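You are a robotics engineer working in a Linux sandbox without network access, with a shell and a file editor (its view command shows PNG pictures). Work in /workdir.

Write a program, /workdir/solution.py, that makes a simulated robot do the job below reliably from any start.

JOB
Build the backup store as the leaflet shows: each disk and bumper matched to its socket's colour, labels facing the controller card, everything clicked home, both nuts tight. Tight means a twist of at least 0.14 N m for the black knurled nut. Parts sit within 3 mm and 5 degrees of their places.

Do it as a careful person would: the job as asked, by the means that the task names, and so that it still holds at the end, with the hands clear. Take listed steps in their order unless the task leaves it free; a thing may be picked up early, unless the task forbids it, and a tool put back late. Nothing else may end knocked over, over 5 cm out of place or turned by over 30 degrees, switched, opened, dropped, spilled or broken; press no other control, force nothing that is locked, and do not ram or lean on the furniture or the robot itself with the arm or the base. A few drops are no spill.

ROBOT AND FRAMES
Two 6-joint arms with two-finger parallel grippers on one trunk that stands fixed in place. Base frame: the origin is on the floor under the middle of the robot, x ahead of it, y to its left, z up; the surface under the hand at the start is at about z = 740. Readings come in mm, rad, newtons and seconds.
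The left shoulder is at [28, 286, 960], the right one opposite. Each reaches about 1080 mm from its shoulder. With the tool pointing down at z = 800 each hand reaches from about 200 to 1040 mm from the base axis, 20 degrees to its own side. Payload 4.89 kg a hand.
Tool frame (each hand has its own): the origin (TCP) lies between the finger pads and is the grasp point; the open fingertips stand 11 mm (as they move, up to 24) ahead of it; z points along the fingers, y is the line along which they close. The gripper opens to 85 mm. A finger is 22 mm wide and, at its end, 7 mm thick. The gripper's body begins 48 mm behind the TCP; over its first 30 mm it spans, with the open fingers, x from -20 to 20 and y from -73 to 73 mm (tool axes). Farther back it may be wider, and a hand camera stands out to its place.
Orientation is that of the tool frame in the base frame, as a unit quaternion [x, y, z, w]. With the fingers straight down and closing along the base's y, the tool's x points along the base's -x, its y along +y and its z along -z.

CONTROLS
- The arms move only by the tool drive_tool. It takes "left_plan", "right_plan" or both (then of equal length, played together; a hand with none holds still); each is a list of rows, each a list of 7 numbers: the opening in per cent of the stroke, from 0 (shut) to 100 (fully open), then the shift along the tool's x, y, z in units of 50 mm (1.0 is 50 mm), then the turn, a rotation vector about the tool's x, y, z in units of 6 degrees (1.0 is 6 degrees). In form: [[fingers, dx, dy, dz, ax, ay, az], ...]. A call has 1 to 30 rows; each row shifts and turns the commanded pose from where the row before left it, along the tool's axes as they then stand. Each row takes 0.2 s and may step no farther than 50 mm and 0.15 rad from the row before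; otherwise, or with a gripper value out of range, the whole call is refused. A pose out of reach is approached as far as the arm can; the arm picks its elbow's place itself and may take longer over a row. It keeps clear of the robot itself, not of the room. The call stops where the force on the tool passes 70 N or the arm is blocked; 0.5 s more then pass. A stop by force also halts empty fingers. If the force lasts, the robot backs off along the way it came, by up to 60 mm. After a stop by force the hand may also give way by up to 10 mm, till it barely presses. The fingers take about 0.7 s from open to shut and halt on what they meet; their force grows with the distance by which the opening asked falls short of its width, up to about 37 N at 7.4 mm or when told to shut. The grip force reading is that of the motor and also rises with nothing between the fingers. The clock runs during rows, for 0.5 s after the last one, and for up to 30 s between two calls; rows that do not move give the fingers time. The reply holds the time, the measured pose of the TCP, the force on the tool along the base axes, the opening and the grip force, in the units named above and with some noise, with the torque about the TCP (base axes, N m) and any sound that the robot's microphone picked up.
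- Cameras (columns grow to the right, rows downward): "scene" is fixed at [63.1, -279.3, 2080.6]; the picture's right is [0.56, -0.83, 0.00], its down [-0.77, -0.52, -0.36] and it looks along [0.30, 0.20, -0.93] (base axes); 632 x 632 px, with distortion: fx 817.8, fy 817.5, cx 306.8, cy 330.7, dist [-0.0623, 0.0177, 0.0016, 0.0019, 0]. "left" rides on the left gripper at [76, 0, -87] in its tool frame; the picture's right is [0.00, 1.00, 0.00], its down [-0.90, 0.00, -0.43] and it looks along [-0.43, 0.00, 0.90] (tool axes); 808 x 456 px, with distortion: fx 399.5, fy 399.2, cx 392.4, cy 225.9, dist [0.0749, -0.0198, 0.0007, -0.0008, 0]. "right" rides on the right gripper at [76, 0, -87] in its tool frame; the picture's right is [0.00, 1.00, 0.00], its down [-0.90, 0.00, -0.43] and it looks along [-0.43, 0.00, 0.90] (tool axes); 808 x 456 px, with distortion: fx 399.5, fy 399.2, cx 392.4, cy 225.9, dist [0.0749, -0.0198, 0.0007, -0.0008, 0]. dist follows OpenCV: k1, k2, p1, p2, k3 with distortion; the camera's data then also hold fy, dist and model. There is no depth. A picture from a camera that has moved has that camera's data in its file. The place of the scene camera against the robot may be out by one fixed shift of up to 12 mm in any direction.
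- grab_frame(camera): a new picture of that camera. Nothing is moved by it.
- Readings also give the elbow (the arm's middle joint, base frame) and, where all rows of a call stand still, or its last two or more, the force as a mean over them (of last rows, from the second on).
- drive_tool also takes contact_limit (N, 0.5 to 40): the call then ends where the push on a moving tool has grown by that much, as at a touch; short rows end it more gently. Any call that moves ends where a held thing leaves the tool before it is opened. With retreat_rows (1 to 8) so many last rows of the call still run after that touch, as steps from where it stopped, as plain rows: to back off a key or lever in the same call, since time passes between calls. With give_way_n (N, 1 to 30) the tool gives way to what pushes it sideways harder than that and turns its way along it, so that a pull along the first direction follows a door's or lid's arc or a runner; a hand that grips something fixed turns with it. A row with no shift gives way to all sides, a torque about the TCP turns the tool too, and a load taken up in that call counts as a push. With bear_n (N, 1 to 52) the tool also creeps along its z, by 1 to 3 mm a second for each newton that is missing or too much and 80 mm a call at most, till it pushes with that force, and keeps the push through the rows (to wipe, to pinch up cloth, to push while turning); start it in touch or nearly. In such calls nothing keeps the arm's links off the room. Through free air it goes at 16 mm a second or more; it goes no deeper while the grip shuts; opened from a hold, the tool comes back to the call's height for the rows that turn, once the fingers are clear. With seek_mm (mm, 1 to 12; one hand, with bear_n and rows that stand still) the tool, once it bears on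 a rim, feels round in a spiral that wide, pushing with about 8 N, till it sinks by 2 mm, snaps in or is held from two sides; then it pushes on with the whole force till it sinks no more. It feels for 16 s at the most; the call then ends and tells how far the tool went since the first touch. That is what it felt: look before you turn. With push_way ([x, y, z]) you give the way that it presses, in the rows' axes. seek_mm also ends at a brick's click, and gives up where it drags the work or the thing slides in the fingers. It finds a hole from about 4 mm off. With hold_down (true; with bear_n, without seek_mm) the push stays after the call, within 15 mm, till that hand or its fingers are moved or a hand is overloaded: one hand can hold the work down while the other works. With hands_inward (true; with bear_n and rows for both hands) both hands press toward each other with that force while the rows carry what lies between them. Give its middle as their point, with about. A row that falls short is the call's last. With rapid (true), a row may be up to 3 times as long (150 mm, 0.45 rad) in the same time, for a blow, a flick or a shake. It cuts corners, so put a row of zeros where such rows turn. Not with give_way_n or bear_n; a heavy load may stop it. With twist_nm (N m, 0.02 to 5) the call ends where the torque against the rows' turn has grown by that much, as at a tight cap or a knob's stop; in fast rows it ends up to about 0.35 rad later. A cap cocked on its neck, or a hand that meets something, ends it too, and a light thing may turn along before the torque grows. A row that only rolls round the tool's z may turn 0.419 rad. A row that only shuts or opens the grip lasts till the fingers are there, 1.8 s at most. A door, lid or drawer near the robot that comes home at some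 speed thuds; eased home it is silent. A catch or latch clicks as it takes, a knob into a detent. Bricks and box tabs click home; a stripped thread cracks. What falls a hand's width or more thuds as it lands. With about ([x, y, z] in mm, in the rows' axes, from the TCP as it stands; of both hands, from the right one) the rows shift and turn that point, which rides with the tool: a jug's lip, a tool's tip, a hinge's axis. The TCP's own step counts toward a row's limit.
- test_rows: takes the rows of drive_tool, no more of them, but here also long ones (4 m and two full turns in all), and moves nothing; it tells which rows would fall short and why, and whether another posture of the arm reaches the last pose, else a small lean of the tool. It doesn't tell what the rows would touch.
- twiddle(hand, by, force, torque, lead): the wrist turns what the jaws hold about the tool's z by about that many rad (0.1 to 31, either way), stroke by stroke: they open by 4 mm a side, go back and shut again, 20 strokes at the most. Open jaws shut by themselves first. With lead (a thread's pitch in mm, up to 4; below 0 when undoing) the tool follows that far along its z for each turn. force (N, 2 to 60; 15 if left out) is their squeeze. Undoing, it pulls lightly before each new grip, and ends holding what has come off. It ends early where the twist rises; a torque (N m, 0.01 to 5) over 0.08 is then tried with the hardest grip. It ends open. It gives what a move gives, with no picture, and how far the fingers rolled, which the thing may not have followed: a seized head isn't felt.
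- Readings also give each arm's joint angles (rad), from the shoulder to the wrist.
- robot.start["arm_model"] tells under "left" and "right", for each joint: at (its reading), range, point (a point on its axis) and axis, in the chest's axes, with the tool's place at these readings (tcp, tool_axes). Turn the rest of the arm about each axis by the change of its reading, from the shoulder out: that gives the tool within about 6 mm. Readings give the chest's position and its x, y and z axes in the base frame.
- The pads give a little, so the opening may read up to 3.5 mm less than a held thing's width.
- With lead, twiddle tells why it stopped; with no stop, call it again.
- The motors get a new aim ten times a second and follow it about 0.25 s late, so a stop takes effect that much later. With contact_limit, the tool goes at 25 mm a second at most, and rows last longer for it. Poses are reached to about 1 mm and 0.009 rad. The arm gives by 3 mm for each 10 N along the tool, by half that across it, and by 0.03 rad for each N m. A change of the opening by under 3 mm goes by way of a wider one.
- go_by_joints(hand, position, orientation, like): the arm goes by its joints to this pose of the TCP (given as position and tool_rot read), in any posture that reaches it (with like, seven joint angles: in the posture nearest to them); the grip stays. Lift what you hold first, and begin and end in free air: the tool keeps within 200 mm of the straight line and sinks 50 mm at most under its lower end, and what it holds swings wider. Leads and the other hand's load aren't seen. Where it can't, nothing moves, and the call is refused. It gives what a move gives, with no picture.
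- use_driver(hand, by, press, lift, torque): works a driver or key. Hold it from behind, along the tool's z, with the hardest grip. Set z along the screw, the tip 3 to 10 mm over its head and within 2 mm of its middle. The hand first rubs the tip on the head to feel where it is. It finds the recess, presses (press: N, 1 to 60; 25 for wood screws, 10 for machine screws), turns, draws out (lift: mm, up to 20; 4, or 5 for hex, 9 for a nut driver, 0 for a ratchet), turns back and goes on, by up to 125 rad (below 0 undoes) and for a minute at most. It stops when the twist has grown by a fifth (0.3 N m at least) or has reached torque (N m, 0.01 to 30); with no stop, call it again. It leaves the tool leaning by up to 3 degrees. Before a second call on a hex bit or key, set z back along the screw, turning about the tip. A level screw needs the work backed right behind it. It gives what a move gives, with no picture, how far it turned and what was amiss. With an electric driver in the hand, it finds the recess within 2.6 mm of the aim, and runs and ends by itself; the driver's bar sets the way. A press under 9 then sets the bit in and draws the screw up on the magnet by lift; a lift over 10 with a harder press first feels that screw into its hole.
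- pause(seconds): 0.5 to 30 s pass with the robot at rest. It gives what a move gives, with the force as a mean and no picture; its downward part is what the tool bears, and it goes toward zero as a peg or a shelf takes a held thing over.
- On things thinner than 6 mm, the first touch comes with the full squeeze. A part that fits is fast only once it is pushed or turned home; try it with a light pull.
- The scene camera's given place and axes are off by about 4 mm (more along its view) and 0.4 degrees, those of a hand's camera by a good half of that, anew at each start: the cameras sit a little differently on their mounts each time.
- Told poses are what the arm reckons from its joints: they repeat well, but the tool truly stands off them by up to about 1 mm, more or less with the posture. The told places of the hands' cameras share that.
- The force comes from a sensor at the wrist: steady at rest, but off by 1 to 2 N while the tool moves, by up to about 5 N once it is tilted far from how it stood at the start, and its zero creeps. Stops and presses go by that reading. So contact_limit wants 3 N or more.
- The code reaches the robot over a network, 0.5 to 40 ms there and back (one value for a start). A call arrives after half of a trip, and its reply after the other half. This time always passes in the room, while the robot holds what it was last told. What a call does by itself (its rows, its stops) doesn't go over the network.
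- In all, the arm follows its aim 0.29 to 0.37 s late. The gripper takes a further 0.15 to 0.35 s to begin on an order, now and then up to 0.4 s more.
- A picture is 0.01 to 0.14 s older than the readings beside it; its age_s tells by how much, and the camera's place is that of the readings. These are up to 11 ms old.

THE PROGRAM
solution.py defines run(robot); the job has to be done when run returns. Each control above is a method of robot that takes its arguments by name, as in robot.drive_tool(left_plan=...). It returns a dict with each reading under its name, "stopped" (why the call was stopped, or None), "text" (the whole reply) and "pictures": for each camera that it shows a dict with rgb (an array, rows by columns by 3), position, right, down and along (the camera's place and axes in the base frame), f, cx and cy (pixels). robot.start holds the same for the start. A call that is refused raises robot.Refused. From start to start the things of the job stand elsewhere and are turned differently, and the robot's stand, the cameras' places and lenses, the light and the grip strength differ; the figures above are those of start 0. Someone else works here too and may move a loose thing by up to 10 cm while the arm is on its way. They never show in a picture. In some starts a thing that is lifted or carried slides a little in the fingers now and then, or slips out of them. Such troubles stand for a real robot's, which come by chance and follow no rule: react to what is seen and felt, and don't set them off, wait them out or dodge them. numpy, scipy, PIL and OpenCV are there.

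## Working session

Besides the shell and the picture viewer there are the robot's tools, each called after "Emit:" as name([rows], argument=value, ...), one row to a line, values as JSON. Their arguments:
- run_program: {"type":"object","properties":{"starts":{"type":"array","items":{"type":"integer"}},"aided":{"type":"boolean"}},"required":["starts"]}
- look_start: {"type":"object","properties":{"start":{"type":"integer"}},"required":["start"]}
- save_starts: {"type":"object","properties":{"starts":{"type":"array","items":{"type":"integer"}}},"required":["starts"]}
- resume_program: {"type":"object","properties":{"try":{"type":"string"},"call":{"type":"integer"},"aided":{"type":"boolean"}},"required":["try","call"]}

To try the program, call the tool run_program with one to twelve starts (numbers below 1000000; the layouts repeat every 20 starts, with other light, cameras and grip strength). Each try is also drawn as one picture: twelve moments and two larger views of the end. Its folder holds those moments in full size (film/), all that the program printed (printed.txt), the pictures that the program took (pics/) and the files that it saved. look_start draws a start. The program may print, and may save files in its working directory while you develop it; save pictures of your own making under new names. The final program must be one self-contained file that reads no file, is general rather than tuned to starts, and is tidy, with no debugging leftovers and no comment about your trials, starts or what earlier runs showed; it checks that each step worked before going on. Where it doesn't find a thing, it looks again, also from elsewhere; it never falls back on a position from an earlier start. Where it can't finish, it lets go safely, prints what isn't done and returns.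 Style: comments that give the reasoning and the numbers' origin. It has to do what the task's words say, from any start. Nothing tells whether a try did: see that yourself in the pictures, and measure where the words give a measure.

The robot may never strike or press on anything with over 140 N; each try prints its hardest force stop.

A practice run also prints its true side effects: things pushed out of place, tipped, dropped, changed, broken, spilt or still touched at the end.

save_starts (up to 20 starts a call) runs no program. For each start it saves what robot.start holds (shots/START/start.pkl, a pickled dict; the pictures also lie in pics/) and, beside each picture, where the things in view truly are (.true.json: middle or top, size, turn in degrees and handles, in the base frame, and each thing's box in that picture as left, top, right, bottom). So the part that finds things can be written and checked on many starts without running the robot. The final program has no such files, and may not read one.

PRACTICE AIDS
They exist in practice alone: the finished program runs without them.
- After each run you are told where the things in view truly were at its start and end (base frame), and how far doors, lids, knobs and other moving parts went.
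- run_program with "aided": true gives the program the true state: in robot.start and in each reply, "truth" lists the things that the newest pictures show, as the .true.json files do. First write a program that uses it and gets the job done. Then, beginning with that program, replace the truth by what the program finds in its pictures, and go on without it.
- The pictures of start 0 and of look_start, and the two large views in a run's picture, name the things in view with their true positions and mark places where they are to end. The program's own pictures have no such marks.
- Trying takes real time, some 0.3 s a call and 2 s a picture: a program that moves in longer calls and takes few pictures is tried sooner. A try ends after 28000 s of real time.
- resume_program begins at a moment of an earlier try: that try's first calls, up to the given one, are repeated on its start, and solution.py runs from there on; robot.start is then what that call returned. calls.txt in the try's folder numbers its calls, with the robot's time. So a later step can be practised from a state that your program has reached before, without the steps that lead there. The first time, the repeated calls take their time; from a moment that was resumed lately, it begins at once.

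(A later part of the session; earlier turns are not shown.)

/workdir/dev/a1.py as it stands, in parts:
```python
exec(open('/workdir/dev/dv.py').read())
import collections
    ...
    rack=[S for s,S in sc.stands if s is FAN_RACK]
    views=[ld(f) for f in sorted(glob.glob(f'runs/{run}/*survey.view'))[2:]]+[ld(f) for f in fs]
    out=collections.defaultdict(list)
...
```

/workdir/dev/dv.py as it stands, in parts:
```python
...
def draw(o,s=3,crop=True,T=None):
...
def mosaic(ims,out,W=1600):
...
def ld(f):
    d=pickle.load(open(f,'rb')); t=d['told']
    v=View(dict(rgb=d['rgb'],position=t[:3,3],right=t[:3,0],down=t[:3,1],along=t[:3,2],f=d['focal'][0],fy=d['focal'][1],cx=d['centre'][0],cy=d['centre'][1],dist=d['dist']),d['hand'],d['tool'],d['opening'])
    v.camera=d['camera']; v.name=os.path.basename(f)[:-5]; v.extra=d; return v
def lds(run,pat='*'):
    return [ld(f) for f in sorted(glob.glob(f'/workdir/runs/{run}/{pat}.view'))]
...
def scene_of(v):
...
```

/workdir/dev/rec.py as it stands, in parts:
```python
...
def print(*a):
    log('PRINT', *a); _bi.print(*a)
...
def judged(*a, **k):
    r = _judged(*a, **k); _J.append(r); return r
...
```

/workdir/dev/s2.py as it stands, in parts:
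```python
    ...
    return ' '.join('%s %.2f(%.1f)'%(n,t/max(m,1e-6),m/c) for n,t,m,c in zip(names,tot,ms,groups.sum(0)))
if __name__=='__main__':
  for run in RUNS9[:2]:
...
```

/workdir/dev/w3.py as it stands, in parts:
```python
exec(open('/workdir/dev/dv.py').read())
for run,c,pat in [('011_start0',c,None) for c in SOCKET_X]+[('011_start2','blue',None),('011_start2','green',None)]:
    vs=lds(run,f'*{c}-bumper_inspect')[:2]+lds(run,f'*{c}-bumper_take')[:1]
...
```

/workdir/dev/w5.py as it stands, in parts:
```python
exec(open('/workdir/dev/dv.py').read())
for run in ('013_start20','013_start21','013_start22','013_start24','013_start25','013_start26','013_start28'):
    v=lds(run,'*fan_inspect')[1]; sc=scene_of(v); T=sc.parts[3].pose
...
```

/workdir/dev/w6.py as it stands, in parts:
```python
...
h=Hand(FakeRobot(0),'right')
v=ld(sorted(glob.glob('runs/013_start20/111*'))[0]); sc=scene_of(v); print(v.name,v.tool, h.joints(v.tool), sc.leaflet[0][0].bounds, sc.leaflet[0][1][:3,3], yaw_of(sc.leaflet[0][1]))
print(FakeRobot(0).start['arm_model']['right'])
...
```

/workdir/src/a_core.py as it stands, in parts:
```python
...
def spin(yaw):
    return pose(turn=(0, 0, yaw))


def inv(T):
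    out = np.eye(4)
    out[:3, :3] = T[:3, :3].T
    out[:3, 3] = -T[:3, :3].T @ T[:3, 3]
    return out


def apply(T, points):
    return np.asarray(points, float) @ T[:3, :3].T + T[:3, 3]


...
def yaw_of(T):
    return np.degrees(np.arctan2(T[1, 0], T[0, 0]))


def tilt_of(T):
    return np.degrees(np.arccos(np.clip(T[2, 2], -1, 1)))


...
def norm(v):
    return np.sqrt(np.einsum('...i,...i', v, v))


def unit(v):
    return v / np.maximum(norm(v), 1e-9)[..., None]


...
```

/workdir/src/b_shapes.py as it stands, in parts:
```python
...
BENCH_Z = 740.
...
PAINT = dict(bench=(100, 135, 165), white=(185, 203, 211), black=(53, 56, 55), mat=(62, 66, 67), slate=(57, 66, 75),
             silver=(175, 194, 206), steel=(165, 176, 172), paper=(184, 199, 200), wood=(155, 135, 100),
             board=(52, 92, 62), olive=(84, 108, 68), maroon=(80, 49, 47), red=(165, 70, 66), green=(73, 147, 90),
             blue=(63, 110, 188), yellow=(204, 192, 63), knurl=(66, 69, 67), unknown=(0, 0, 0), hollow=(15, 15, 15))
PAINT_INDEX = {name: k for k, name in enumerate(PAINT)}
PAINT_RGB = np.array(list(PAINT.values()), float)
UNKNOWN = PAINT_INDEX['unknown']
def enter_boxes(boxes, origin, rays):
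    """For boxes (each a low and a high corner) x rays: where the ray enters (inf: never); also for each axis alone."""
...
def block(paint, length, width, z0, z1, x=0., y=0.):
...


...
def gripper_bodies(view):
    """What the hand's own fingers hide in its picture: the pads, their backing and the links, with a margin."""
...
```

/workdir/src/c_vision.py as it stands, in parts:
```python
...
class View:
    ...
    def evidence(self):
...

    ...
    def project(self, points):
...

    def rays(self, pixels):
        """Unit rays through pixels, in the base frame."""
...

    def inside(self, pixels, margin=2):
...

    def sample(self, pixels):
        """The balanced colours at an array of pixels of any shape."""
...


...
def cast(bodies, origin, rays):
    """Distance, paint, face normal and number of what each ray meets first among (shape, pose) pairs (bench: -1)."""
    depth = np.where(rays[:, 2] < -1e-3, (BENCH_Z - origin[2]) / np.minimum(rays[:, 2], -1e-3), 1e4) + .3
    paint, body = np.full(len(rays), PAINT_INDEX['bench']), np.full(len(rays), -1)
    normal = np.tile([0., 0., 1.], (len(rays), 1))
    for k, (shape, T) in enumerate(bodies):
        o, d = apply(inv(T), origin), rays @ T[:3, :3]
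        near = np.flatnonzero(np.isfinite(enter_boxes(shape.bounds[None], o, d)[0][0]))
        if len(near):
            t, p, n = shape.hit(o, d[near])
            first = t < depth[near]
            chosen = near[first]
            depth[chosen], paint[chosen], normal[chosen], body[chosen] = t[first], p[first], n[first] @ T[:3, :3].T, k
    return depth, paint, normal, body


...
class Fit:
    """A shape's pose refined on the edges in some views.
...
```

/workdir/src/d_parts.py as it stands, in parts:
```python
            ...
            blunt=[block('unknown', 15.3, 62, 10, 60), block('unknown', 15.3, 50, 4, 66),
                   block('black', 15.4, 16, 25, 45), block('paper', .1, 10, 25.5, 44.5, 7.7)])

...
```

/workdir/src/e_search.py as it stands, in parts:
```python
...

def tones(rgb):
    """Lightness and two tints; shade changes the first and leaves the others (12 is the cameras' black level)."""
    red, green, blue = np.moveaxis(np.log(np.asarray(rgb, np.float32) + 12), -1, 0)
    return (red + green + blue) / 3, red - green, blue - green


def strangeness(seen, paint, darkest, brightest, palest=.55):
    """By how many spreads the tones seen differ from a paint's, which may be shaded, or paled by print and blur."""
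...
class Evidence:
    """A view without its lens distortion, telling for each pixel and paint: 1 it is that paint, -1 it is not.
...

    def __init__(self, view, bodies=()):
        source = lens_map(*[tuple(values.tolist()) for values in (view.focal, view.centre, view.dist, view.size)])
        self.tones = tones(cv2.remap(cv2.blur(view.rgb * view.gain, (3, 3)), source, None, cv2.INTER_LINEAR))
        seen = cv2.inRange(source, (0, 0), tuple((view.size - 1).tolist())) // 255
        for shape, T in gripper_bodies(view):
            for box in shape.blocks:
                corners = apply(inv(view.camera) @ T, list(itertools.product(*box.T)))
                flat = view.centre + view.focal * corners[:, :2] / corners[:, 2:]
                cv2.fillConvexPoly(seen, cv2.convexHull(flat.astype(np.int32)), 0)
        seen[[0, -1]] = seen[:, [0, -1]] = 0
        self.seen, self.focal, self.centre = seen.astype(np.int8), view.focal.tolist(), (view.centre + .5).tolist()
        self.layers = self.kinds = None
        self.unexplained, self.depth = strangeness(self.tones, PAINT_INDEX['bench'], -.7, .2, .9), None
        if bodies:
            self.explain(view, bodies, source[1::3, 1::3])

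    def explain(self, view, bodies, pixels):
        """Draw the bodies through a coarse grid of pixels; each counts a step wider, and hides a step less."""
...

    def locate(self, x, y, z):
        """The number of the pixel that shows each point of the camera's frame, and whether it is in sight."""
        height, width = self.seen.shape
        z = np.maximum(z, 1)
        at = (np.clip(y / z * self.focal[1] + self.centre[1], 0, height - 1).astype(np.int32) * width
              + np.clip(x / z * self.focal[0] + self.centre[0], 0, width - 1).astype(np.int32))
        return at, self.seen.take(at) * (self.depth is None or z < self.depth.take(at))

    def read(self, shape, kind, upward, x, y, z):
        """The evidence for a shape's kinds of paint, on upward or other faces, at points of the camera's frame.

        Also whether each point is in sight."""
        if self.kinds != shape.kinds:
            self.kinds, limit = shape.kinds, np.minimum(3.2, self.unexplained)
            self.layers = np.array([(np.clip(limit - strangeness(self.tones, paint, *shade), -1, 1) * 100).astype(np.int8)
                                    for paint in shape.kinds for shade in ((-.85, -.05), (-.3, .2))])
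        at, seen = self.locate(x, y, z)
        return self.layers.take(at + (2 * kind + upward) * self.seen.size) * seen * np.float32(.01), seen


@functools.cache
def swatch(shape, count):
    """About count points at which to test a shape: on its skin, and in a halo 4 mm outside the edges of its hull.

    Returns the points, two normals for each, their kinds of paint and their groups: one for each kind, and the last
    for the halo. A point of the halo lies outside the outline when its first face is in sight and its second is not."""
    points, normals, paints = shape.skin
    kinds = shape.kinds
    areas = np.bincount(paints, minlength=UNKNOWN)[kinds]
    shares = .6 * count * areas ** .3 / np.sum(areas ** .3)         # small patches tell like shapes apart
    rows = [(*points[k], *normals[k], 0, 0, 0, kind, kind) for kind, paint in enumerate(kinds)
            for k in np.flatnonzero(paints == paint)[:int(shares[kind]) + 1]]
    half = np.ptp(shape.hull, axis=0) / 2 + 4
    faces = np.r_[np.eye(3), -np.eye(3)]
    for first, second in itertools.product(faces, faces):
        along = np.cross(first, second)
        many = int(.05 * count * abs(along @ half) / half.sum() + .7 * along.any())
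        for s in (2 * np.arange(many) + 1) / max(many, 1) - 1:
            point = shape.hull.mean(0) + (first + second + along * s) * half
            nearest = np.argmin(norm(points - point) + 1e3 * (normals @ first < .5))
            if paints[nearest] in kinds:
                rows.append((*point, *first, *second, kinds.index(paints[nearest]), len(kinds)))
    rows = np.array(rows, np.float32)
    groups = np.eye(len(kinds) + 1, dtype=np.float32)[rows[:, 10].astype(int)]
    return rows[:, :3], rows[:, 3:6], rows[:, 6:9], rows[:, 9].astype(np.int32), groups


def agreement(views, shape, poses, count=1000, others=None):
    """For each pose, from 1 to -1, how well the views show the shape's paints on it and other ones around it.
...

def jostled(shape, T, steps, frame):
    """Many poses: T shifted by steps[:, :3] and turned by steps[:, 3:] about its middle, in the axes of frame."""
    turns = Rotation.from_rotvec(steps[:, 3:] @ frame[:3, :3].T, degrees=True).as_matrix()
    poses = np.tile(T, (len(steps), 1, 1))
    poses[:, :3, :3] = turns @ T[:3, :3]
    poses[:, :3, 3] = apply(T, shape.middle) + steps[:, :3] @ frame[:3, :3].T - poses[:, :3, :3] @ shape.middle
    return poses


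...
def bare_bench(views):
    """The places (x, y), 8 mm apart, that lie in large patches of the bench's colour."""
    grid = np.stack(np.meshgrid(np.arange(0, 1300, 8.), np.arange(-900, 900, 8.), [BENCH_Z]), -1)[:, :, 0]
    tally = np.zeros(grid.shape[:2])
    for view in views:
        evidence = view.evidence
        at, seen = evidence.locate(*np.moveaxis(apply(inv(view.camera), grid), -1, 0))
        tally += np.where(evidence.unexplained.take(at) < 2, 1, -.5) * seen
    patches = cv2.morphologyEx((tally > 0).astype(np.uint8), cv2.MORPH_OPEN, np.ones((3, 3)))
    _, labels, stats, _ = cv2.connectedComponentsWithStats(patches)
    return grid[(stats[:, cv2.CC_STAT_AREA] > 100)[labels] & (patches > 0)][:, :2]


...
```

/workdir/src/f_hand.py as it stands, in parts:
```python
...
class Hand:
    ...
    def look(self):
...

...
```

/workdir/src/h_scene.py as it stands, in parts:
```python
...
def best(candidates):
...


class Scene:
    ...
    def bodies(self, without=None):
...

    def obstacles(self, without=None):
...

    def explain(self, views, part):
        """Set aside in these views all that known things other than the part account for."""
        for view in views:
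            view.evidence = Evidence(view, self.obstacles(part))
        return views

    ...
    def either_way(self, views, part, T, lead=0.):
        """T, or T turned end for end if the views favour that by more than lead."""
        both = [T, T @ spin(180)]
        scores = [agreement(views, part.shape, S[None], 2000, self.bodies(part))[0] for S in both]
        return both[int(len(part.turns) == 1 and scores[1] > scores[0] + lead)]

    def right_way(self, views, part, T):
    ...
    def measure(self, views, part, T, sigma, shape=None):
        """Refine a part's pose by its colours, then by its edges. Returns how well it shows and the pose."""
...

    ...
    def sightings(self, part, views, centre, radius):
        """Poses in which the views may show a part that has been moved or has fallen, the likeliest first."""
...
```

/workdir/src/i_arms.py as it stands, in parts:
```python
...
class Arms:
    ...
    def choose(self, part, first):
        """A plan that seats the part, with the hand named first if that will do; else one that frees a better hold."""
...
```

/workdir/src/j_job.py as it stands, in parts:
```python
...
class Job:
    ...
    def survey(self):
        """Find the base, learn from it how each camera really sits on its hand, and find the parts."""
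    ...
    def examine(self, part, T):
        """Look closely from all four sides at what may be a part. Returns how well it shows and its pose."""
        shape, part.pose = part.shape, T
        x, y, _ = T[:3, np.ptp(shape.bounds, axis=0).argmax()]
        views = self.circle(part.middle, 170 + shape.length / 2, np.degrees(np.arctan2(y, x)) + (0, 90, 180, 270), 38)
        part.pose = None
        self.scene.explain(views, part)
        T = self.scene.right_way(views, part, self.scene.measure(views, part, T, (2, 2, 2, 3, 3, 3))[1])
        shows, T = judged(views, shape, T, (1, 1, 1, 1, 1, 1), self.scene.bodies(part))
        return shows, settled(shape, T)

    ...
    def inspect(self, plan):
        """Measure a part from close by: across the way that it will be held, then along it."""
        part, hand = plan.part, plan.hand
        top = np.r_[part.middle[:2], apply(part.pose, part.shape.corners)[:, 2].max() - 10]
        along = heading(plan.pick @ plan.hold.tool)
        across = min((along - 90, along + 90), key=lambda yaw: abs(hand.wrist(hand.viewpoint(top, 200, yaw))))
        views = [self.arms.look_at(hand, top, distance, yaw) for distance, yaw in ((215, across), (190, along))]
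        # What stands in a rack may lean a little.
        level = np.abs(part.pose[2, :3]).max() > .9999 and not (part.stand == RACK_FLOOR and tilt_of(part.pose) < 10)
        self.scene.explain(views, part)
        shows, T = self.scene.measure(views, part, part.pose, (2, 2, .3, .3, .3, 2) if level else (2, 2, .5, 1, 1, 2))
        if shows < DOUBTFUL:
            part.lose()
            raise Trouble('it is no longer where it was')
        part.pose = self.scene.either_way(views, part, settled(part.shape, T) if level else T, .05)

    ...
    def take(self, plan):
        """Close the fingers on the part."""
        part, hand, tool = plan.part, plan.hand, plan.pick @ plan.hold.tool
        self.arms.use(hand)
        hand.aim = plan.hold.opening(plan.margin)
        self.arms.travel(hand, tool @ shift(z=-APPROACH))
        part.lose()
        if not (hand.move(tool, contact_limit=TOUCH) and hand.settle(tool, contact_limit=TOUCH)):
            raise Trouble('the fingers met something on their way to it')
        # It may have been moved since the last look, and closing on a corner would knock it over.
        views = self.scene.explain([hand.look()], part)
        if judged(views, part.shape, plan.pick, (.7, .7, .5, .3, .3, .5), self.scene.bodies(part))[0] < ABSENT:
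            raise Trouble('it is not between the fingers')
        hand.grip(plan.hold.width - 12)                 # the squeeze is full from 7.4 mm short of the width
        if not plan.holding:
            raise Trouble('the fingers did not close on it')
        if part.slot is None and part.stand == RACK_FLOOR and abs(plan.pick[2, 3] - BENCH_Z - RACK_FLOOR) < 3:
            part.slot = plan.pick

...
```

```bash
cd /workdir; python3 - <<'E'
import re
def sub(f,a,b,n=1):
    s=open(f).read(); assert s.count(a)>=1,(f,a); assert n!=1 or s.count(a)==1,(f,a,s.count(a)); open(f,'w').write(s.replace(a,b))
sub('src/b_shapes.py',"blue=(63, 110, 188), yellow=(204, 192, 63), knurl=(66, 69, 67), unknown=(0, 0, 0), hollow=(15, 15, 15))",
"blue=(63, 110, 188), yellow=(204, 192, 63), knurl=(66, 69, 67), sticker=(130, 137, 133),\n             unknown=(0, 0, 0), hollow=(15, 15, 15))")
sub('src/d_parts.py',"block('paper', .1, 10, 25.5, 44.5, 7.7)","block('sticker', .1, 10, 25.5, 44.5, 7.7)")
sub('src/e_search.py','''        self.unexplained, self.depth = strangeness(self.tones, PAINT_INDEX['bench'], -.7, .2, .9), None
''','''        self.unlike_bench = self.unexplained = strangeness(self.tones, PAINT_INDEX['bench'], -.7, .2, .9)
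        self.depth, self.shades = None, (SHADOWED if shadowed else SHADES)
''')
sub('src/e_search.py',"    def __init__(self, view, bodies=()):","    def __init__(self, view, bodies=(), shadowed=False):")
sub('src/e_search.py','''            self.kinds, limit = shape.kinds, np.minimum(3.2, self.unexplained)
            self.layers = np.array([(np.clip(limit - strangeness(self.tones, paint, *shade), -1, 1) * 100).astype(np.int8)
                                    for paint in shape.kinds for shade in ((-.85, -.05), (-.3, .2))])
''','''            self.kinds = shape.kinds
            self.layers = np.array([self.layer(paint, shade) for paint in shape.kinds for shade in self.shades])
''')
sub('src/e_search.py','''    def locate(self, x, y, z):''','''    def layer(self, paint, shade):
        """The evidence for one paint, in per cent. From 3.2 spreads on a colour is taken to be another."""
        strange = strangeness(self.tones, paint, *shade)
        value = np.minimum(np.minimum(3.2, self.unlike_bench) - strange, np.maximum(self.unexplained - strange, 0))
        return (np.clip(value, -1, 1) * 100).astype(np.int8)

    def locate(self, x, y, z):''')
sub('src/e_search.py','''def tones(rgb):''','''# How much darker and lighter than its paint a face may show (in logarithms): upright ones, then upward ones.
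SHADES = ((-.85, -.05), (-.3, .2))
SHADOWED = ((-1.1, -.05), (-1., .2))            # the same right under the hand


def tones(rgb):''')
sub('src/e_search.py',"evidence.unexplained.take(at) < 2","evidence.unlike_bench.take(at) < 2")
sub('src/e_search.py','''def jostled(''','''@functools.cache
def telltales(shape):
    """The spots of a shape that have another paint when it is turned end for end: points, normals and both paints."""
    points, normals, paints = shape.skin
    marked = np.c_[points, 5 * normals]
    distance, twin = KDTree(marked).query(marked * (-1, -1, 1, -1, -1, 1), 4)
    # Where the four nearest spots agree, it is clear of the paint's border.
    other = np.where(np.ptp(paints[twin], axis=1) == 0, paints[twin[:, 0]], UNKNOWN)
    telling = np.flatnonzero((distance[:, 0] < 2) & (paints != other) & (np.maximum(paints, other) < UNKNOWN))[:400]
    return points[telling], normals[telling], paints[telling], other[telling]


def right_end(views, shape, T, others):
    """From 1 to -1, how surely the views show the shape at T and not turned end for end; 0 if they cannot tell."""
    points, normals, *paints = telltales(shape)
    points, normals, total, mass = apply(T, points), normals @ T[:3, :3].T, 0., len(points) / 50
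    for view in views:
        way, at = points - view.camera[:3, 3], view.project(points)
        depth = cast([(shape, T)] + others + gripper_bodies(view), view.camera[:3, 3], unit(way))[0]
        weight = np.maximum(-np.sum(unit(way) * normals, 1), 0) * view.inside(at) * (depth > norm(way) - 1)
        seen, shade = tones(view.sample(at)), np.array(SHADES)[1 * (normals[:, 2] > .6)].T
        own, other = [np.choose(np.searchsorted(shape.kinds, paint),
                                [strangeness(seen, kind, *shade) for kind in shape.kinds]) for paint in paints]
        total, mass = total + weight @ np.clip(np.minimum(other, 4) - np.minimum(own, 4), -2, 2) / 2, mass + weight.sum()
    return total / mass


def jostled(''')
sub('src/h_scene.py','''        both = [T, T @ spin(180)]
        scores = [agreement(views, part.shape, S[None], 2000, self.bodies(part))[0] for S in both]
        return both[int(len(part.turns) == 1 and scores[1] > scores[0] + lead)]
''','''        turned = len(part.turns) == 1 and right_end(views, part.shape, T, self.bodies(part)) < -lead
        return T @ spin(180 * turned)
''')
sub('src/h_scene.py','''    def explain(self, views, part):''','''    def explain(self, views, part, shadowed=False):''')
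sub('src/h_scene.py','''Evidence(view, self.obstacles(part))''','''Evidence(view, self.obstacles(part), shadowed)''')
sub('src/j_job.py',"views = self.scene.explain([hand.look()], part)","views = self.scene.explain([hand.look()], part, shadowed=True)",2)
sub('src/c_vision.py','''        near = np.flatnonzero(np.isfinite(enter_boxes(shape.bounds[None], o, d)[0][0]))
        if len(near):
''','''        within = np.flatnonzero(np.isfinite(enter_boxes(shape.bounds[None], o, d)[0][0]))
        for near in (within[first:first + 3000] for first in range(0, len(within), 3000)):     # to spare memory
''')
E
cat > dev/a2.py <<'E'
exec(open('/workdir/dev/dv.py').read())
import collections
for run in sorted(os.listdir('runs')):
    if run[:3] not in ('011','013'): continue
    fs=sorted(glob.glob(f'runs/{run}/*_inspect.view'))
    v0=ld(fs[0]); sc=scene_of(v0)
    sv=[ld(f) for f in sorted(glob.glob(f'runs/{run}/*survey.view'))[2:]]
    for v in sv: v.camera=v.tool@v0.extra['state']['mounts'][v.hand=='right']
    o=[]
    for k,p in enumerate(sc.parts):
        if len(p.turns)>1 or p.pose is None: continue
        s='%s %.2f'%(p.name[:4],right_end(sv,p.shape,p.pose,sc.bodies(p)))
        vs=[ld(f) for f in fs if '_%s_'%p.name.replace(' ','-') in f][:2]
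        if vs:
            s2=scene_of(vs[0]); q=s2.parts[k]
            if q.pose is not None:
                s2.explain(vs,q); sh,T=s2.measure(vs,q,q.pose,(2,2,.5,1,1,2))
                s+='/%.2f(%.2f)'%(right_end(vs,q.shape,T,s2.bodies(q)),sh)
        o.append(s)
    print(run[4:],' '.join(o))
E
OMP_NUM_THREADS=1 python3 dev/a2.py
```

```text
start0 back 0.86/0.88(1.58) fan 0.87/0.71(1.54) card 0.76/0.69(1.25) yell 0.17/0.29(1.17) blue 0.21/0.29(1.41) gree 0.50/0.45(1.39) red  0.10/0.29(1.39)
start2 back 0.84/0.86(1.62) fan 0.84/0.71(1.55) card 0.78/0.67(1.28) yell 0.01/0.15(1.02) blue 0.13/0.25(1.40) gree 0.36/0.36(1.42) red  0.09/0.28(1.37)
start20 back 0.84/0.87(1.61) fan 0.83/0.59(1.49) card 0.71/0.55(1.01) yell 0.11/0.21(1.09) blue 0.24/0.28(1.34) gree 0.46/0.38(1.37) red  0.11/0.29(1.33)
start21 back 0.79/0.88(1.52) fan 0.82/0.69(1.45) card 0.79/0.81(0.75) yell 0.06/0.17(0.91) blue 0.32/0.43(1.38) gree 0.15/0.39(1.39) red  0.20/0.31(1.37)
start22 back 0.83/0.81(1.50) fan 0.85/0.65(1.32) card 0.77 yell 0.02 blue 0.18 gree 0.39 red  0.11
start23 back 0.86/0.95(1.65) fan 0.73 card 0.78 yell 0.11 blue 0.21 gree 0.52 red  0.11
start24 back 0.87/0.96(1.62) fan 0.94/0.64(1.45) card 0.77/0.59(1.05) yell 0.13/0.25(1.15) blue 0.30/0.60(1.42) gree 0.53/0.38(1.37) red  0.13/0.30(1.36)
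start25 back 0.81/0.92(1.64) fan 0.81/0.63(1.49) card 0.76 yell 0.10 blue 0.22 gree 0.39 red  0.06
start26 back 0.81/0.95(1.67) fan 0.83/0.71(1.39) card 0.72 yell 0.23 blue 0.15 gree 0.47 red  0.30
start28 back 0.86/0.95(1.48) fan 0.95/0.83(1.60) card 0.84/0.89(1.25) yell 0.16/0.22(1.15) blue 0.43/0.60(1.35) gree 0.50/0.32(1.33) red  0.08/0.29(1.38)
```

```bash
cd /workdir; cat > dev/sub.py <<'E'
def sub(f,a,b,n=1):
    f='/workdir/src/'+f if '/' not in f else f
    s=open(f).read(); assert s.count(a)>=1,(f,a); assert n!=1 or s.count(a)==1,(f,a,s.count(a)); open(f,'w').write(s.replace(a,b))
E
python3 - <<'E'
exec(open('/workdir/dev/sub.py').read())
sub('e_search.py','''    telling = np.flatnonzero((distance[:, 0] < 2) & (paints != other) & (np.maximum(paints, other) < UNKNOWN))[:400]
''','''    unlike = norm(PAINT_RGB[paints] - PAINT_RGB[other]) > 30
    telling = np.flatnonzero((distance[:, 0] < 2) & unlike & (np.maximum(paints, other) < UNKNOWN))[:400]
''')
E
OMP_NUM_THREADS=1 python3 dev/a2.py | cut -c1-200
cat > dev/a3.py <<'E'
exec(open('/workdir/dev/dv.py').read())
def groups_of(views,shape,T,others):
    points, first, second, kind, groups = swatch(shape, 1000); halo=groups[:,-1]>0; total=np.zeros(groups.shape[1]); mass=total.copy()
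    for view in views:
        way=apply(T,points)-view.camera[:3,3]
        bare=halo|(cast([(shape,T)]+others,view.camera[:3,3],unit(way))[0]>norm(way)-2)
        eye=apply(inv(T),view.camera[:3,3]); facing,flank=[(n@eye-np.sum(points*n,1))/norm(eye) for n in (first,second)]
        w=np.where(halo,(facing>0)&(flank<0),np.maximum(facing,0))*bare
        x,y,z=apply(inv(view.camera)@T,points).T
        val,seen=view.evidence.read(shape,kind,first@T[2,:3]>.6,x,y,z); total+=(w*val)@groups; mass+=(w*seen)@groups
    return ' '.join('%s %.2f(%.0f/%d)'%(n,t/(m+1e-6),m,g) for n,t,m,g in zip([list(PAINT)[k] for k in shape.kinds]+['halo'],total,mass,groups.sum(0)))
if __name__=='__main__':
  ims=[]
  for run,name in (('013_start21','card'),('013_start20','card'),('013_start21','yellow disk'),('011_start2','yellow disk')):
    vs=lds(run,'*_%s_inspect'%name.replace(' ','-'))[:2]; sc=scene_of(vs[0]); p=[q for q in sc.parts if q.name==name][0]
    sc.explain(vs,p); sh,T=sc.measure(vs,p,p.pose,(2,2,.5,1,1,2)); o=sc.bodies(p)
    f=Fit(vs,p.shape,T,(.3,)*6,o,(2,1.5))
    print(run,name,'%.2f share %.2f'%(sh,f.share),groups_of(vs,p.shape,T,o))
    if run=='013_start21': ims+=[draw(q,2) for q,_ in f.outlines]
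  mosaic(ims,'v/a.png',1300)
E
OMP_NUM_THREADS=1 python3 dev/a3.py
```

```text
start0 back 0.86/0.88(1.58) fan 0.87/0.71(1.54) card 0.76/0.69(1.25) yell 0.28/0.58(1.17) blue 0.42/0.85(1.41) gree 0.70/0.88(1.39) red  0.15/0.87(1.39)
start2 back 0.84/0.86(1.62) fan 0.84/0.71(1.55) card 0.78/0.67(1.28) yell 0.10/0.35(1.02) blue 0.37/0.85(1.40) gree 0.61/0.86(1.42) red  0.23/0.86(1.37)
start20 back 0.84/0.87(1.61) fan 0.83/0.59(1.49) card 0.71/0.55(1.01) yell 0.23/0.48(1.09) blue 0.49/0.86(1.34) gree 0.68/0.86(1.37) red  0.21/0.87(1.33)
start21 back 0.79/0.88(1.52) fan 0.82/0.69(1.45) card 0.79/0.81(0.75) yell 0.28/0.05(0.91) blue 0.43/0.87(1.38) gree 0.46/0.78(1.39) red  0.34/0.86(1.37)
start22 back 0.83/0.81(1.50) fan 0.85/0.65(1.32) card 0.77 yell 0.05 blue 0.47 gree 0.57 red  0.25
start23 back 0.86/0.95(1.65) fan 0.73 card 0.78 yell 0.16 blue 0.36 gree 0.71 red  0.19
start24 back 0.87/0.96(1.62) fan 0.94/0.64(1.45) card 0.77/0.59(1.05) yell 0.25/0.55(1.15) blue 0.41/0.85(1.42) gree 0.68/0.86(1.37) red  0.17/0.83(1.36)
start25 back 0.81/0.92(1.64) fan 0.81/0.63(1.49) card 0.76 yell 0.24 blue 0.48 gree 0.57 red  0.18
start26 back 0.81/0.95(1.67) fan 0.83/0.71(1.39) card 0.72 yell 0.39 blue 0.18 gree 0.63 red  0.40
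start28 back 0.86/0.95(1.48) fan 0.95/0.83(1.60) card 0.84/0.89(1.25) yell 0.35/0.55(1.15) blue 0.53/0.88(1.35) gree 0.59/0.85(1.33) red  0.24/0.85(1.38)
013_start21 card 0.75 share 0.67 white -0.23(34/161) olive 0.79(76/235) maroon 0.00(0/206) halo -0.82(162/297)
013_start20 card 1.01 share 0.69 white 0.43(53/161) olive 0.53(5/235) maroon 0.29(40/206) halo -0.79(162/297)
013_start21 yellow disk 0.91 share 0.86 silver -0.00(33/201) paper -0.17(37/137) board 0.00(0/135) yellow 0.86(18/129) halo -0.97(180/408)
011_start2 yellow disk 1.02 share 0.76 silver 0.31(40/201) paper 0.00(0/137) board -0.03(37/135) yellow 1.00(19/129) halo -0.90(204/408)
```

View /workdir/v/a.png

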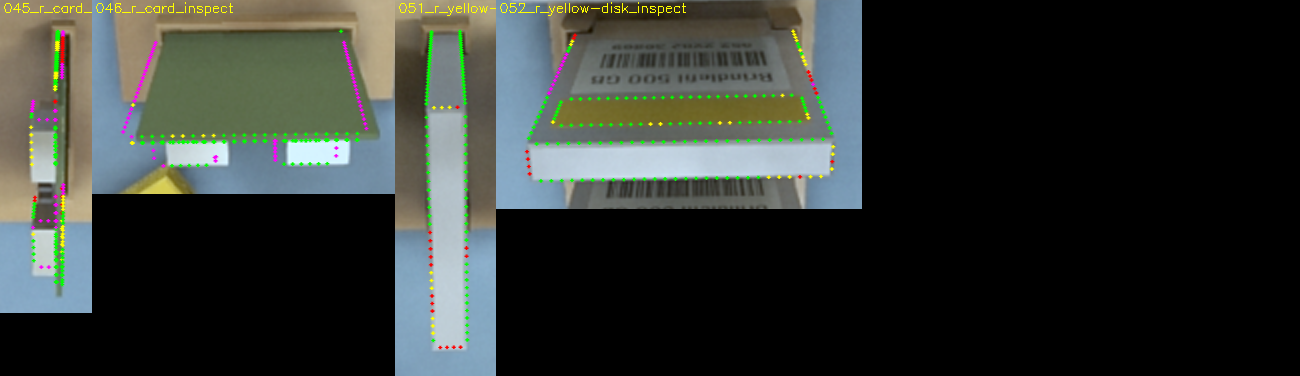

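```bash
cd /workdir; python3 - <<'E'
exec(open('/workdir/dev/sub.py').read())
sub('e_search.py','''weight @ np.clip(np.minimum(other, 4) - np.minimum(own, 4), -2, 2) / 2, mass''','''weight @ ((other - own) / (other + own + 1)), mass''')
E
OMP_NUM_THREADS=1 python3 dev/a2.py | cut -c1-200; grep -h -E '^(INSPECT|HOLD|CONFIRM|TAKE|PUSH|SEEK).* card' runs/013_start21/log.txt runs/013_start20/log.txt runs/013_start24/log.txt| cut -c1-170
```

```text
start0 back 0.67/0.69(1.58) fan 0.65/0.47(1.54) card 0.50/0.39(1.25) yell 0.20/0.56(1.17) blue 0.26/0.67(1.41) gree 0.48/0.72(1.39) red  0.09/0.67(1.39)
start2 back 0.67/0.69(1.62) fan 0.57/0.47(1.55) card 0.48/0.39(1.28) yell 0.12/0.52(1.02) blue 0.23/0.67(1.40) gree 0.45/0.69(1.42) red  0.15/0.66(1.37)
start20 back 0.67/0.70(1.61) fan 0.62/0.41(1.49) card 0.48/0.31(1.01) yell 0.19/0.53(1.09) blue 0.32/0.67(1.34) gree 0.50/0.67(1.37) red  0.12/0.64(1.33)
start21 back 0.62/0.69(1.52) fan 0.55/0.44(1.45) card 0.51/0.62(0.75) yell 0.20/-0.11(0.91) blue 0.25/0.70(1.38) gree 0.33/0.67(1.39) red  0.25/0.68(1.37)
start22 back 0.66/0.67(1.50) fan 0.54/0.35(1.32) card 0.48 yell 0.12 blue 0.28 gree 0.47 red  0.17
start23 back 0.66/0.76(1.65) fan 0.50 card 0.55 yell 0.14 blue 0.22 gree 0.51 red  0.07
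start24 back 0.67/0.75(1.62) fan 0.61/0.40(1.45) card 0.51/0.32(1.05) yell 0.20/0.53(1.15) blue 0.31/0.71(1.42) gree 0.44/0.65(1.37) red  0.07/0.62(1.36)
start25 back 0.66/0.73(1.64) fan 0.51/0.44(1.49) card 0.52 yell 0.23 blue 0.33 gree 0.43 red  0.14
start26 back 0.64/0.75(1.67) fan 0.52/0.42(1.39) card 0.47 yell 0.25 blue 0.10 gree 0.38 red  0.27
start28 back 0.66/0.73(1.48) fan 0.68/0.58(1.60) card 0.59/0.72(1.25) yell 0.25/0.54(1.15) blue 0.39/0.74(1.35) gree 0.37/0.66(1.33) red  0.13/0.64(1.38)
INSPECT card ['1.10'] moved (0.5,0.4,-0.1 / -0.1,0.3,0.3) true [ 0.3 -0.1  0.1] dyaw -0 tilt 1
TAKE card right seats w56 cost 0.0 lean 0 m7 ['1.04'] opening 56.0
HOLD card same (-0.3,0.1,0.8 / -0.4,0.5,0.0) 1.05 slid 0.35 swung 0.00 true [-0.2 -0.6  0.2] dyaw -0 tilt 1
HOLD card same (-0.4,0.2,0.9 / -0.4,0.6,0.0) 1.09 slid 0.36 swung 0.00 true [ 0.3 -0.4  0.1] dyaw -0 tilt 1
PUSH card True gap 0.1 click
CONFIRM card ['1.29 (0.6,-0.1,0.3 / -0.1,0.0,-0.4)'] true [ 0.1 -0.4  1.4] dyaw -1 tilt 0 False
INSPECT card ['0.98'] moved (1.4,0.7,0.7 / 0.9,0.3,0.1) true [-1.   1.1 -0.7] dyaw -0 tilt 1
TAKE card right seats w56 cost 0.0 lean 1 m7 ['1.00'] opening 56.1
HOLD card same (-1.0,-0.3,1.2 / -0.2,0.2,0.4) 0.87 slid 0.52 swung 0.00 true [-0.4  0.5 -0.1] dyaw 1 tilt 1
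HOLD card same (-1.8,-0.2,1.8 / -0.7,-0.9,-0.0) 0.97 slid 0.63 swung 0.00 true [-0.1 -1.3  0.6] dyaw -0 tilt 2
PUSH card True gap -0.9 click
CONFIRM card ['1.01 (-0.9,0.1,-0.2 / 0.1,0.3,0.0)'] true [-0.  -0.   0.7] dyaw -0 tilt 0 False
INSPECT card ['1.18'] moved (-1.1,0.9,-0.4 / 0.2,1.9,-0.1) true [-1.1 -0.   0.5] dyaw 0 tilt 1
TAKE card right seats w56 cost 0.0 lean 2 m7 ['0.95'] opening 55.9
HOLD card same (-0.2,-0.2,1.1 / -0.2,0.6,0.4) 0.85 slid 0.50 swung 0.00 true [-1.  -0.4  1.3] dyaw -0 tilt 1
HOLD card same (-0.2,-0.2,1.1 / -0.1,0.5,0.4) 0.93 slid 0.61 swung 0.00 true [-1.3 -1.1  0.7] dyaw 0 tilt 1
PUSH card True gap 0.2 click
CONFIRM card ['1.09 (-1.6,-0.0,-0.2 / 0.1,0.8,0.3)'] true [-0.5  0.5  0.9] dyaw 0 tilt 0 False
```

```bash
cd /workdir; cat > dev/a4.py <<'E'
exec(open('/workdir/dev/dv.py').read())
import collections
R=collections.defaultdict(list)
for run in sorted(os.listdir('runs')):
    if run[:3] not in ('011','013'): continue
    for f in sorted(glob.glob(f'runs/{run}/*_inspect.view')):
        v=ld(f); sc=scene_of(v); name=v.name.split('_')[2].replace('-',' ')
        p=[q for q in sc.parts if q.name==name and not q.seated][0]
        if p.pose is None: continue
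        o=sc.bodies(p); fit=Fit([v],p.shape,p.pose,(1,1,.3,.5,.5,1),o,(5,3,1.5))
        if fit.share<.55: continue
        T=fit.pose; pts,n,pa=[a[:2500] for a in p.shape.skin]; w=apply(T,pts); n=n@T[:3,:3].T; eye=v.camera[:3,3]; at=v.project(w)
        ok=v.inside(at,5)&(np.sum(unit(eye-w)*n,1)>.25)&(pa<UNKNOWN)
        for d in ((0,0),(2,0),(-2,0),(0,2),(0,-2)):
            dep,pp,nn,b=cast([(p.shape,T)]+o+gripper_bodies(v),eye,v.rays(at+d)); ok&=(b==0)&(pp==pa)&(np.sum(nn*n,1)>.9)
        t=np.array(tones(v.sample(at))).T-np.array(tones(PAINT_RGB[pa])).T
        for k in set(pa[ok]):
            for up in (0,1):
                m=ok&(pa==k)&((n[:,2]>.6)==up)
                if m.sum()>8: R[list(PAINT)[k],up].append(np.median(t[m],0))
for k in sorted(R):
    a=np.array(R[k]); print('%-8s %s n%3d'%(k[0],'up  ' if k[1] else 'side',len(a)),'light',np.percentile(a[:,0],[0,10,50,90,100]),'red %.3f+-%.3f blue %.3f+-%.3f'%(np.median(a[:,1]),a[:,1].std(),np.median(a[:,2]),a[:,2].std()))
E
OMP_NUM_THREADS=1 python3 dev/a4.py
```

```text
black    side n 30 light [-0.82 -0.65 -0.54 -0.26 -0.19] red 0.028+-0.028 blue -0.035+-0.037
black    up   n 35 light [-0.13 -0.11 -0.04  0.08  0.15] red -0.001+-0.010 blue 0.002+-0.020
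blue     side n 23 light [-0.94 -0.89 -0.68 -0.2  -0.17] red 0.054+-0.082 blue 0.055+-0.039
blue     up   n 32 light [-0.2  -0.08  0.06  0.13  0.19] red 0.059+-0.047 blue 0.042+-0.031
board    side n 23 light [-0.84 -0.77 -0.2  -0.03  0.  ] red 0.077+-0.137 blue -0.031+-0.024
board    up   n 20 light [0.11 0.14 0.19 0.32 0.58] red 0.180+-0.034 blue 0.198+-0.038
green    side n 27 light [-1.22 -1.04 -0.7  -0.33 -0.26] red 0.009+-0.075 blue 0.021+-0.088
green    up   n 35 light [-0.14 -0.08  0.06  0.18  0.29] red 0.001+-0.060 blue 0.027+-0.052
knurl    side n 23 light [-0.89 -0.74 -0.67 -0.52 -0.25] red -0.048+-0.023 blue 0.055+-0.028
knurl    up   n 23 light [-0.4  -0.33 -0.1   0.01  0.03] red -0.013+-0.010 blue 0.031+-0.023
maroon   side n  4 light [-0.31 -0.3  -0.27 -0.26 -0.26] red -0.130+-0.015 blue -0.050+-0.014
mat      side n  7 light [-0.68 -0.68 -0.64 -0.46 -0.23] red 0.021+-0.019 blue -0.028+-0.036
olive    side n  2 light [-0.41 -0.39 -0.32 -0.25 -0.23] red 0.033+-0.010 blue 0.034+-0.012
paper    side n  1 light [-1.08 -1.08 -1.08 -1.08 -1.08] red 0.017+-0.000 blue -0.052+-0.000
red      side n 21 light [-1.24 -1.11 -0.77 -0.23 -0.21] red -0.083+-0.088 blue -0.022+-0.117
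red      up   n 30 light [-0.13 -0.02  0.14  0.31  0.34] red -0.042+-0.089 blue 0.047+-0.017
silver   side n 48 light [-0.9  -0.69 -0.59 -0.43 -0.36] red 0.011+-0.050 blue -0.002+-0.049
silver   up   n 48 light [-0.11 -0.03  0.05  0.16  0.21] red 0.003+-0.012 blue 0.020+-0.012
slate    side n 56 light [-0.72 -0.62 -0.46 -0.41 -0.2 ] red -0.012+-0.027 blue 0.018+-0.030
slate    up   n 56 light [-0.15 -0.11  0.18  0.28  0.35] red 0.006+-0.005 blue 0.007+-0.008
sticker  side n  9 light [-0.59 -0.56 -0.49 -0.46 -0.45] red 0.022+-0.009 blue -0.026+-0.013
white    side n 22 light [-1.2  -1.19 -0.48 -0.36 -0.16] red 0.033+-0.046 blue -0.069+-0.052
white    up   n 36 light [-0.07 -0.06  0.08  0.17  0.23] red -0.000+-0.029 blue 0.006+-0.038
yellow   side n 26 light [-1.06 -0.99 -0.67 -0.47 -0.33] red 0.014+-0.020 blue 0.094+-0.165
yellow   up   n 35 light [-0.13 -0.03  0.06  0.14  0.2 ] red 0.006+-0.024 blue 0.086+-0.104
```

```bash
cd /workdir; python3 - <<'E'
exec(open('/workdir/dev/sub.py').read())
sub('e_search.py','''np.array(SHADES)[1 * (normals''','''np.array(SHADOWED)[1 * (normals''')
sub('e_search.py','''SHADOWED = ((-1.1, -.05), (-1., .2))            # the same right under the hand''','''SHADOWED = ((-1.1, -.05), (-.9, .2))            # the same deep in a rack, or right under the hand''')
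sub('j_job.py','''        shows, T = self.scene.measure(views, part, part.pose, (2, 2, .3, .3, .3, 2) if level else (2, 2, .5, 1, 1, 2))
''','''        sigma = (2, 2, .3, .3, .3, 2) if level else (2, 2, .5, 1, 1, 2)
        shows, T = best([self.scene.measure(views, part, part.pose, sigma),
                         judged(views, part.shape, part.pose, sigma, self.scene.bodies(part))])
''')
sub('j_job.py',"if level else T, .05)","if level else T, .15)")
sub('j_job.py',"""        shows, T = judged(views, shape, T, (1, 1, 1, 1, 1, 1), self.scene.bodies(part))
""","""        T = self.scene.either_way(views, part, T, .15)
        shows, T = judged(views, shape, T, (1, 1, 1, 1, 1, 1), self.scene.bodies(part))
""")
E
OMP_NUM_THREADS=1 python3 dev/a2.py | cut -c1-200; grep -n -E '^(==|SIGHT|EXAMINE|SEARCH|PRINT|INSPECT)' runs/013_start22/log.txt | sed -n '7,18p' | cut -c1-250; ls runs/013_start22/*fan*.view | head -24 | xargs -n1 basename | tr '\n' ' '
```

```text
start0 back 0.70/0.71(1.58) fan 0.57/0.48(1.54) card 0.51/0.39(1.25) yell 0.22/0.50(1.17) blue 0.31/0.66(1.41) gree 0.47/0.71(1.39) red  0.12/0.66(1.39)
start2 back 0.70/0.71(1.62) fan 0.45/0.48(1.55) card 0.49/0.39(1.28) yell 0.17/0.47(1.02) blue 0.28/0.66(1.40) gree 0.43/0.67(1.42) red  0.17/0.66(1.37)
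start20 back 0.70/0.72(1.61) fan 0.55/0.43(1.49) card 0.48/0.31(1.01) yell 0.20/0.47(1.09) blue 0.36/0.66(1.34) gree 0.48/0.65(1.37) red  0.14/0.63(1.33)
start21 back 0.66/0.71(1.52) fan 0.44/0.46(1.45) card 0.52/0.63(0.75) yell 0.19/0.02(0.91) blue 0.28/0.70(1.38) gree 0.31/0.65(1.39) red  0.23/0.68(1.37)
start22 back 0.68/0.70(1.50) fan 0.47/0.36(1.32) card 0.49 yell 0.16 blue 0.33 gree 0.46 red  0.19
start23 back 0.69/0.76(1.65) fan 0.40 card 0.56 yell 0.17 blue 0.27 gree 0.49 red  0.10
start24 back 0.70/0.75(1.62) fan 0.48/0.42(1.45) card 0.51/0.32(1.05) yell 0.21/0.46(1.15) blue 0.37/0.70(1.42) gree 0.43/0.64(1.37) red  0.09/0.61(1.36)
start25 back 0.69/0.73(1.64) fan 0.39/0.46(1.49) card 0.52 yell 0.23 blue 0.37 gree 0.42 red  0.13
start26 back 0.67/0.75(1.67) fan 0.40/0.43(1.39) card 0.48 yell 0.28 blue 0.13 gree 0.38 red  0.26
start28 back 0.70/0.73(1.48) fan 0.53/0.58(1.60) card 0.60/0.72(1.25) yell 0.23/0.47(1.15) blue 0.44/0.73(1.35) gree 0.36/0.64(1.33) red  0.14/0.63(1.38)
178:== fan call 143 cpu 81
187:INSPECT fan ['0.73'] moved (-0.0,-0.4,0.1 / 0.3,0.0,-179.9) true [-0.3 -0.4  0.1] dyaw -0 tilt 0
197:PRINT fan: it is not between the fingers
198:== fan call 159 cpu 83
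212:SIGHT cpu 11 ['0.80', '0.69', '0.80', '0.61', '0.58', '0.68', '-0.16'] ['true [-19.9   2.    3.4] dyaw 2 tilt 0', 'true [14.3 -6.6  9.6] dyaw 20 tilt 0'] {'name': 'case fan', 'centre': [513.0, -241.0, 781.0], 'size': [15.0, 70.0, 70.0], 'yaw': -9
226:EXAMINE 0.62 (522.9,-245.4,743.6 / 6.1,9.9,85.0) tilt 11 true [-16.1   3.2   3.2] dyaw 4 tilt 0
240:EXAMINE 0.57 (506.6,-244.2,800.8 / 106.7,-129.6,-45.9) tilt 149 true [20.3 -8.2 10. ] dyaw 15 tilt 0
280:SIGHT cpu 15 ['0.91', '1.19', '0.72', '0.90', '0.89', '0.74', '-0.24'] ['true [ 63.1 425.7  32.2] dyaw -57 tilt 0', 'true [-20.3   1.1   0.6] dyaw 4 tilt 0'] {'name': 'case fan', 'centre': [513.0, -241.0, 781.0], 'size': [15.0, 70.0, 70.0], 'yaw'
293:EXAMINE 0.36 (446.9,-631.6,765.2 / 106.2,-59.3,49.2) tilt 115 true [ 60.4 421.5  30.6] dyaw -53 tilt 0
307:EXAMINE 0.72 (528.6,-243.5,746.6 / -1.7,1.8,90.0) tilt 2 true [-15.6   1.1  -0.3] dyaw -0 tilt 0
321:EXAMINE 0.51 (443.0,-622.9,758.9 / 74.0,-62.6,62.2) tilt 91 true [ 69.9 416.7  22.4] dyaw -87 tilt 0
322:SEARCH cpu 36 fan (528.6,-242.2,746.5 / -0.0,0.0,90.0) true [-15.6   1.1  -0.3] dyaw -0 tilt 0
033_r_fan_inspect.view 034_r_fan_inspect.view 035_r_fan_take.view 036_r_fan_searchfor.view 037_r_fan_searchfor.view 038_r_fan_searchfor.view 039_r_fan_searchfor.view 040_r_fan_examine.view 041_r_fan_examine.view 042_r_fan_examine.view 043_r_fan_examine.view 044_r_fan_examine.view 045_r_fan_examine.view 046_r_fan_examine.view 047_r_fan_examine.view 048_l_fan_searchfor.view 049_l_fan_searchfor.view 050_l_fan_searchfor.view 051_l_fan_searchfor.view 052_l_fan_searchfor.view 053_l_fan_searchfor.view 054_r_fan_searchfor.view 055_r_fan_searchfor.view 056_r_fan_searchfor.view 
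```

```bash
cd /workdir; cat > dev/a5.py <<'E'
exec(open('/workdir/dev/dv.py').read())
vs=lds('013_start21','*_yellow-disk_inspect')[:2]; sc=scene_of(vs[0]); p=[q for q in sc.parts if q.name=='yellow disk'][0]; T=p.pose
points, normals, a,b = telltales(p.shape); w=apply(T,points); n=normals@T[:3,:3].T
for v in vs:
    way,at=w-v.camera[:3,3],v.project(w); depth=cast([(p.shape,T)]+sc.bodies(p),v.camera[:3,3],unit(way))[0]
    wt=np.maximum(-np.sum(unit(way)*n,1),0)*v.inside(at)*(depth>norm(way)-1); c=v.sample(at)
    for k in np.flatnonzero(wt>0)[:10]: print(v.name[:3],points[k].round(),'%.2f'%wt[k],list(PAINT)[a[k]],c[k].round(),'%.1f %.1f'%(strangeness(tones(c[k]),a[k],*SHADOWED[0]),strangeness(tones(c[k]),b[k],*SHADOWED[0])))
E
OMP_NUM_THREADS=1 python3 dev/a5.py
cat > dev/s1.py <<'E'
"""s1.py run part first_view_no n_views n_examine_start: replay a search + examine offline"""
exec(open('/workdir/dev/dv.py').read())
import time
run,name,a,n=sys.argv[1],sys.argv[2],int(sys.argv[3]),int(sys.argv[4])
vs=[ld(glob.glob(f'runs/{run}/{k:03d}_*.view')[0]) for k in range(a,a+n)]
sc=scene_of(vs[0]); p=[q for q in sc.parts if q.name==name and not q.seated][0]
tr=[t for v in vs for t in v.extra['truth'] if name.split()[0] in t['name'] and name.split()[-1] in t['name'] and 'rack' not in t['name']]
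c=np.r_[(p.last if n==4 else sc.base)[:2,3],BENCH_Z]; t0=time.time()
for T in sc.sightings(p,vs,c,250 if n==4 else 620):
    m=apply(T,p.shape.middle); t=min(tr,key=lambda t:norm(t['centre']-m))
    print('%.2f'%judged(vs,p.shape,T,(1,)*6,sc.bodies(p))[0],m,'tilt %.0f yaw %.0f'%(tilt_of(T),yaw_of(T)),'err',t['centre']-m,t['yaw'],t['tilt'])
print('cpu %.0f'%(time.time()-t0))
E
OMP_NUM_THREADS=1 python3 dev/s1.py 013_start22 fan 36 4;  OMP_NUM_THREADS=1 python3 dev/s1.py 013_start22 fan 48 12; ls runs/013_start26/*fan*.view | head -9 | xargs -n1 basename | tr '\n' ' '
```

```text
052 [  5. -23.  17.] 0.29 silver [55. 50. 38.] 6.9 4.7
052 [ 5. 29. 21.] 0.29 paper [53. 50. 40.] 4.7 4.3
052 [ 5.  1. 25.] 0.30 paper [52. 52. 46.] 2.9 3.9
052 [5. 2. 5.] 0.28 silver [42. 37. 25.] 8.6 4.7
052 [5. 2. 2.] 0.28 silver [32. 26. 15.] 11.1 5.0
052 [ 5. -0. 18.] 0.29 silver [54. 49. 37.] 6.9 4.6
052 [ 5. 22.  8.] 0.28 silver [47. 40. 29.] 8.1 4.9
052 [  5. -15.   8.] 0.28 silver [50. 44. 33.] 7.3 4.7
052 [ 5. 27. 16.] 0.29 silver [48. 42. 31.] 7.7 4.8
052 [ 5. 21. 22.] 0.30 paper [59. 56. 46.] 4.3 4.3
1.60 [ 513.38 -240.85  780.77] tilt 0 yaw -90 err [-0.38 -0.15  0.23] -90.0 0
0.83 [ 495.14 -236.69  773.51] tilt 19 yaw -100 err [17.86 -4.31  7.49] -90.0 0
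0.59 [ 494.62 -238.92  783.35] tilt 13 yaw -91 err [18.38 -2.08 -2.35] -90.0 0
cpu 12
1.69 [ 513.66 -240.85  780.95] tilt 0 yaw -90 err [-0.66 -0.15  0.05] -90.0 0
1.19 [ 443.73 -611.09  773.16] tilt 87 yaw 137 err [ 69.27 370.09   7.84] -90.0 0
0.94 [ 456.6  -620.78  761.43] tilt 70 yaw 171 err [ 56.4  379.78  19.57] -90.0 0
0.94 [ 455.68 -611.78  772.14] tilt 11 yaw 88 err [ 57.32 370.78   8.86] -90.0 0
cpu 20
033_r_fan_inspect.view 034_r_fan_inspect.view 035_r_fan_take.view 036_r_fan_searchfor.view 037_r_fan_searchfor.view 038_r_fan_searchfor.view 039_r_fan_searchfor.view 040_r_fan_examine.view 041_r_fan_examine.view 
```

```bash
cd /workdir; cat > dev/a6.py <<'E'
exec(open('/workdir/dev/dv.py').read())
for run in sorted(os.listdir('runs')):
    if run[:3] not in ('011','013'): continue
    o={}
    for f in sorted(glob.glob(f'runs/{run}/*_lineup.view')+glob.glob(f'runs/{run}/*_confirm.view')):
        if not any(k in f for k in ('fan','card','disk')): continue
        v=ld(f); sc=scene_of(v); pl=v.extra['plan']; p=sc.parts[pl['part']]
        T=v.tool@pl['held'] if 'lineup' in f else sc.base@pl['put']
        o.setdefault(p.name[:3],[]).append('%.2f'%right_end([v],p.shape,T,sc.bodies(p)))
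    print(run[4:],' '.join(k+':'+','.join(x[:3]) for k,x in o.items()))
E
OMP_NUM_THREADS=1 python3 dev/a6.py | sed 's/0\././g'
```

```text
start0 fan:.60,.57,.56 car:.46,.43,.30 yel:.66,.69,.66 blu:.64,.69,.68 gre:.68,.71,.72 red:.68,.71,.71
start2 fan:.55,.62,.59 car:.52,.47,.36 yel:.68,.69,.68 blu:.68,.68,.70 gre:.66,.72,.74 red:.70,.73,.68
start20 fan:-.42,-.52,-.48 car:.48,.42,.36 yel:.69,.70,.67 blu:.70,.71,.72 gre:.72,.74,.74 red:.71,.73,.72
start21 fan:-.41,.00,.00 car:.75,.73,.68 yel:.69,.71,.39 blu:.66,.69,.69 gre:.65,.69,.72 red:.68,.72,.70
start22 
start23 
start24 fan:-.47,-.52,-.48 car:.51,.43,.35 yel:.63,.70,.66 blu:.68,.70,.68 gre:.68,.72,.73 red:.70,.72,.68
start25 fan:-.24,.00,.00
start26 
start28 fan:.73,.61,.55 car:.75,.74,.71 yel:.70,.71,.68 blu:.68,.71,.71 gre:.71,.73,.73 red:.68,.72,.70
```

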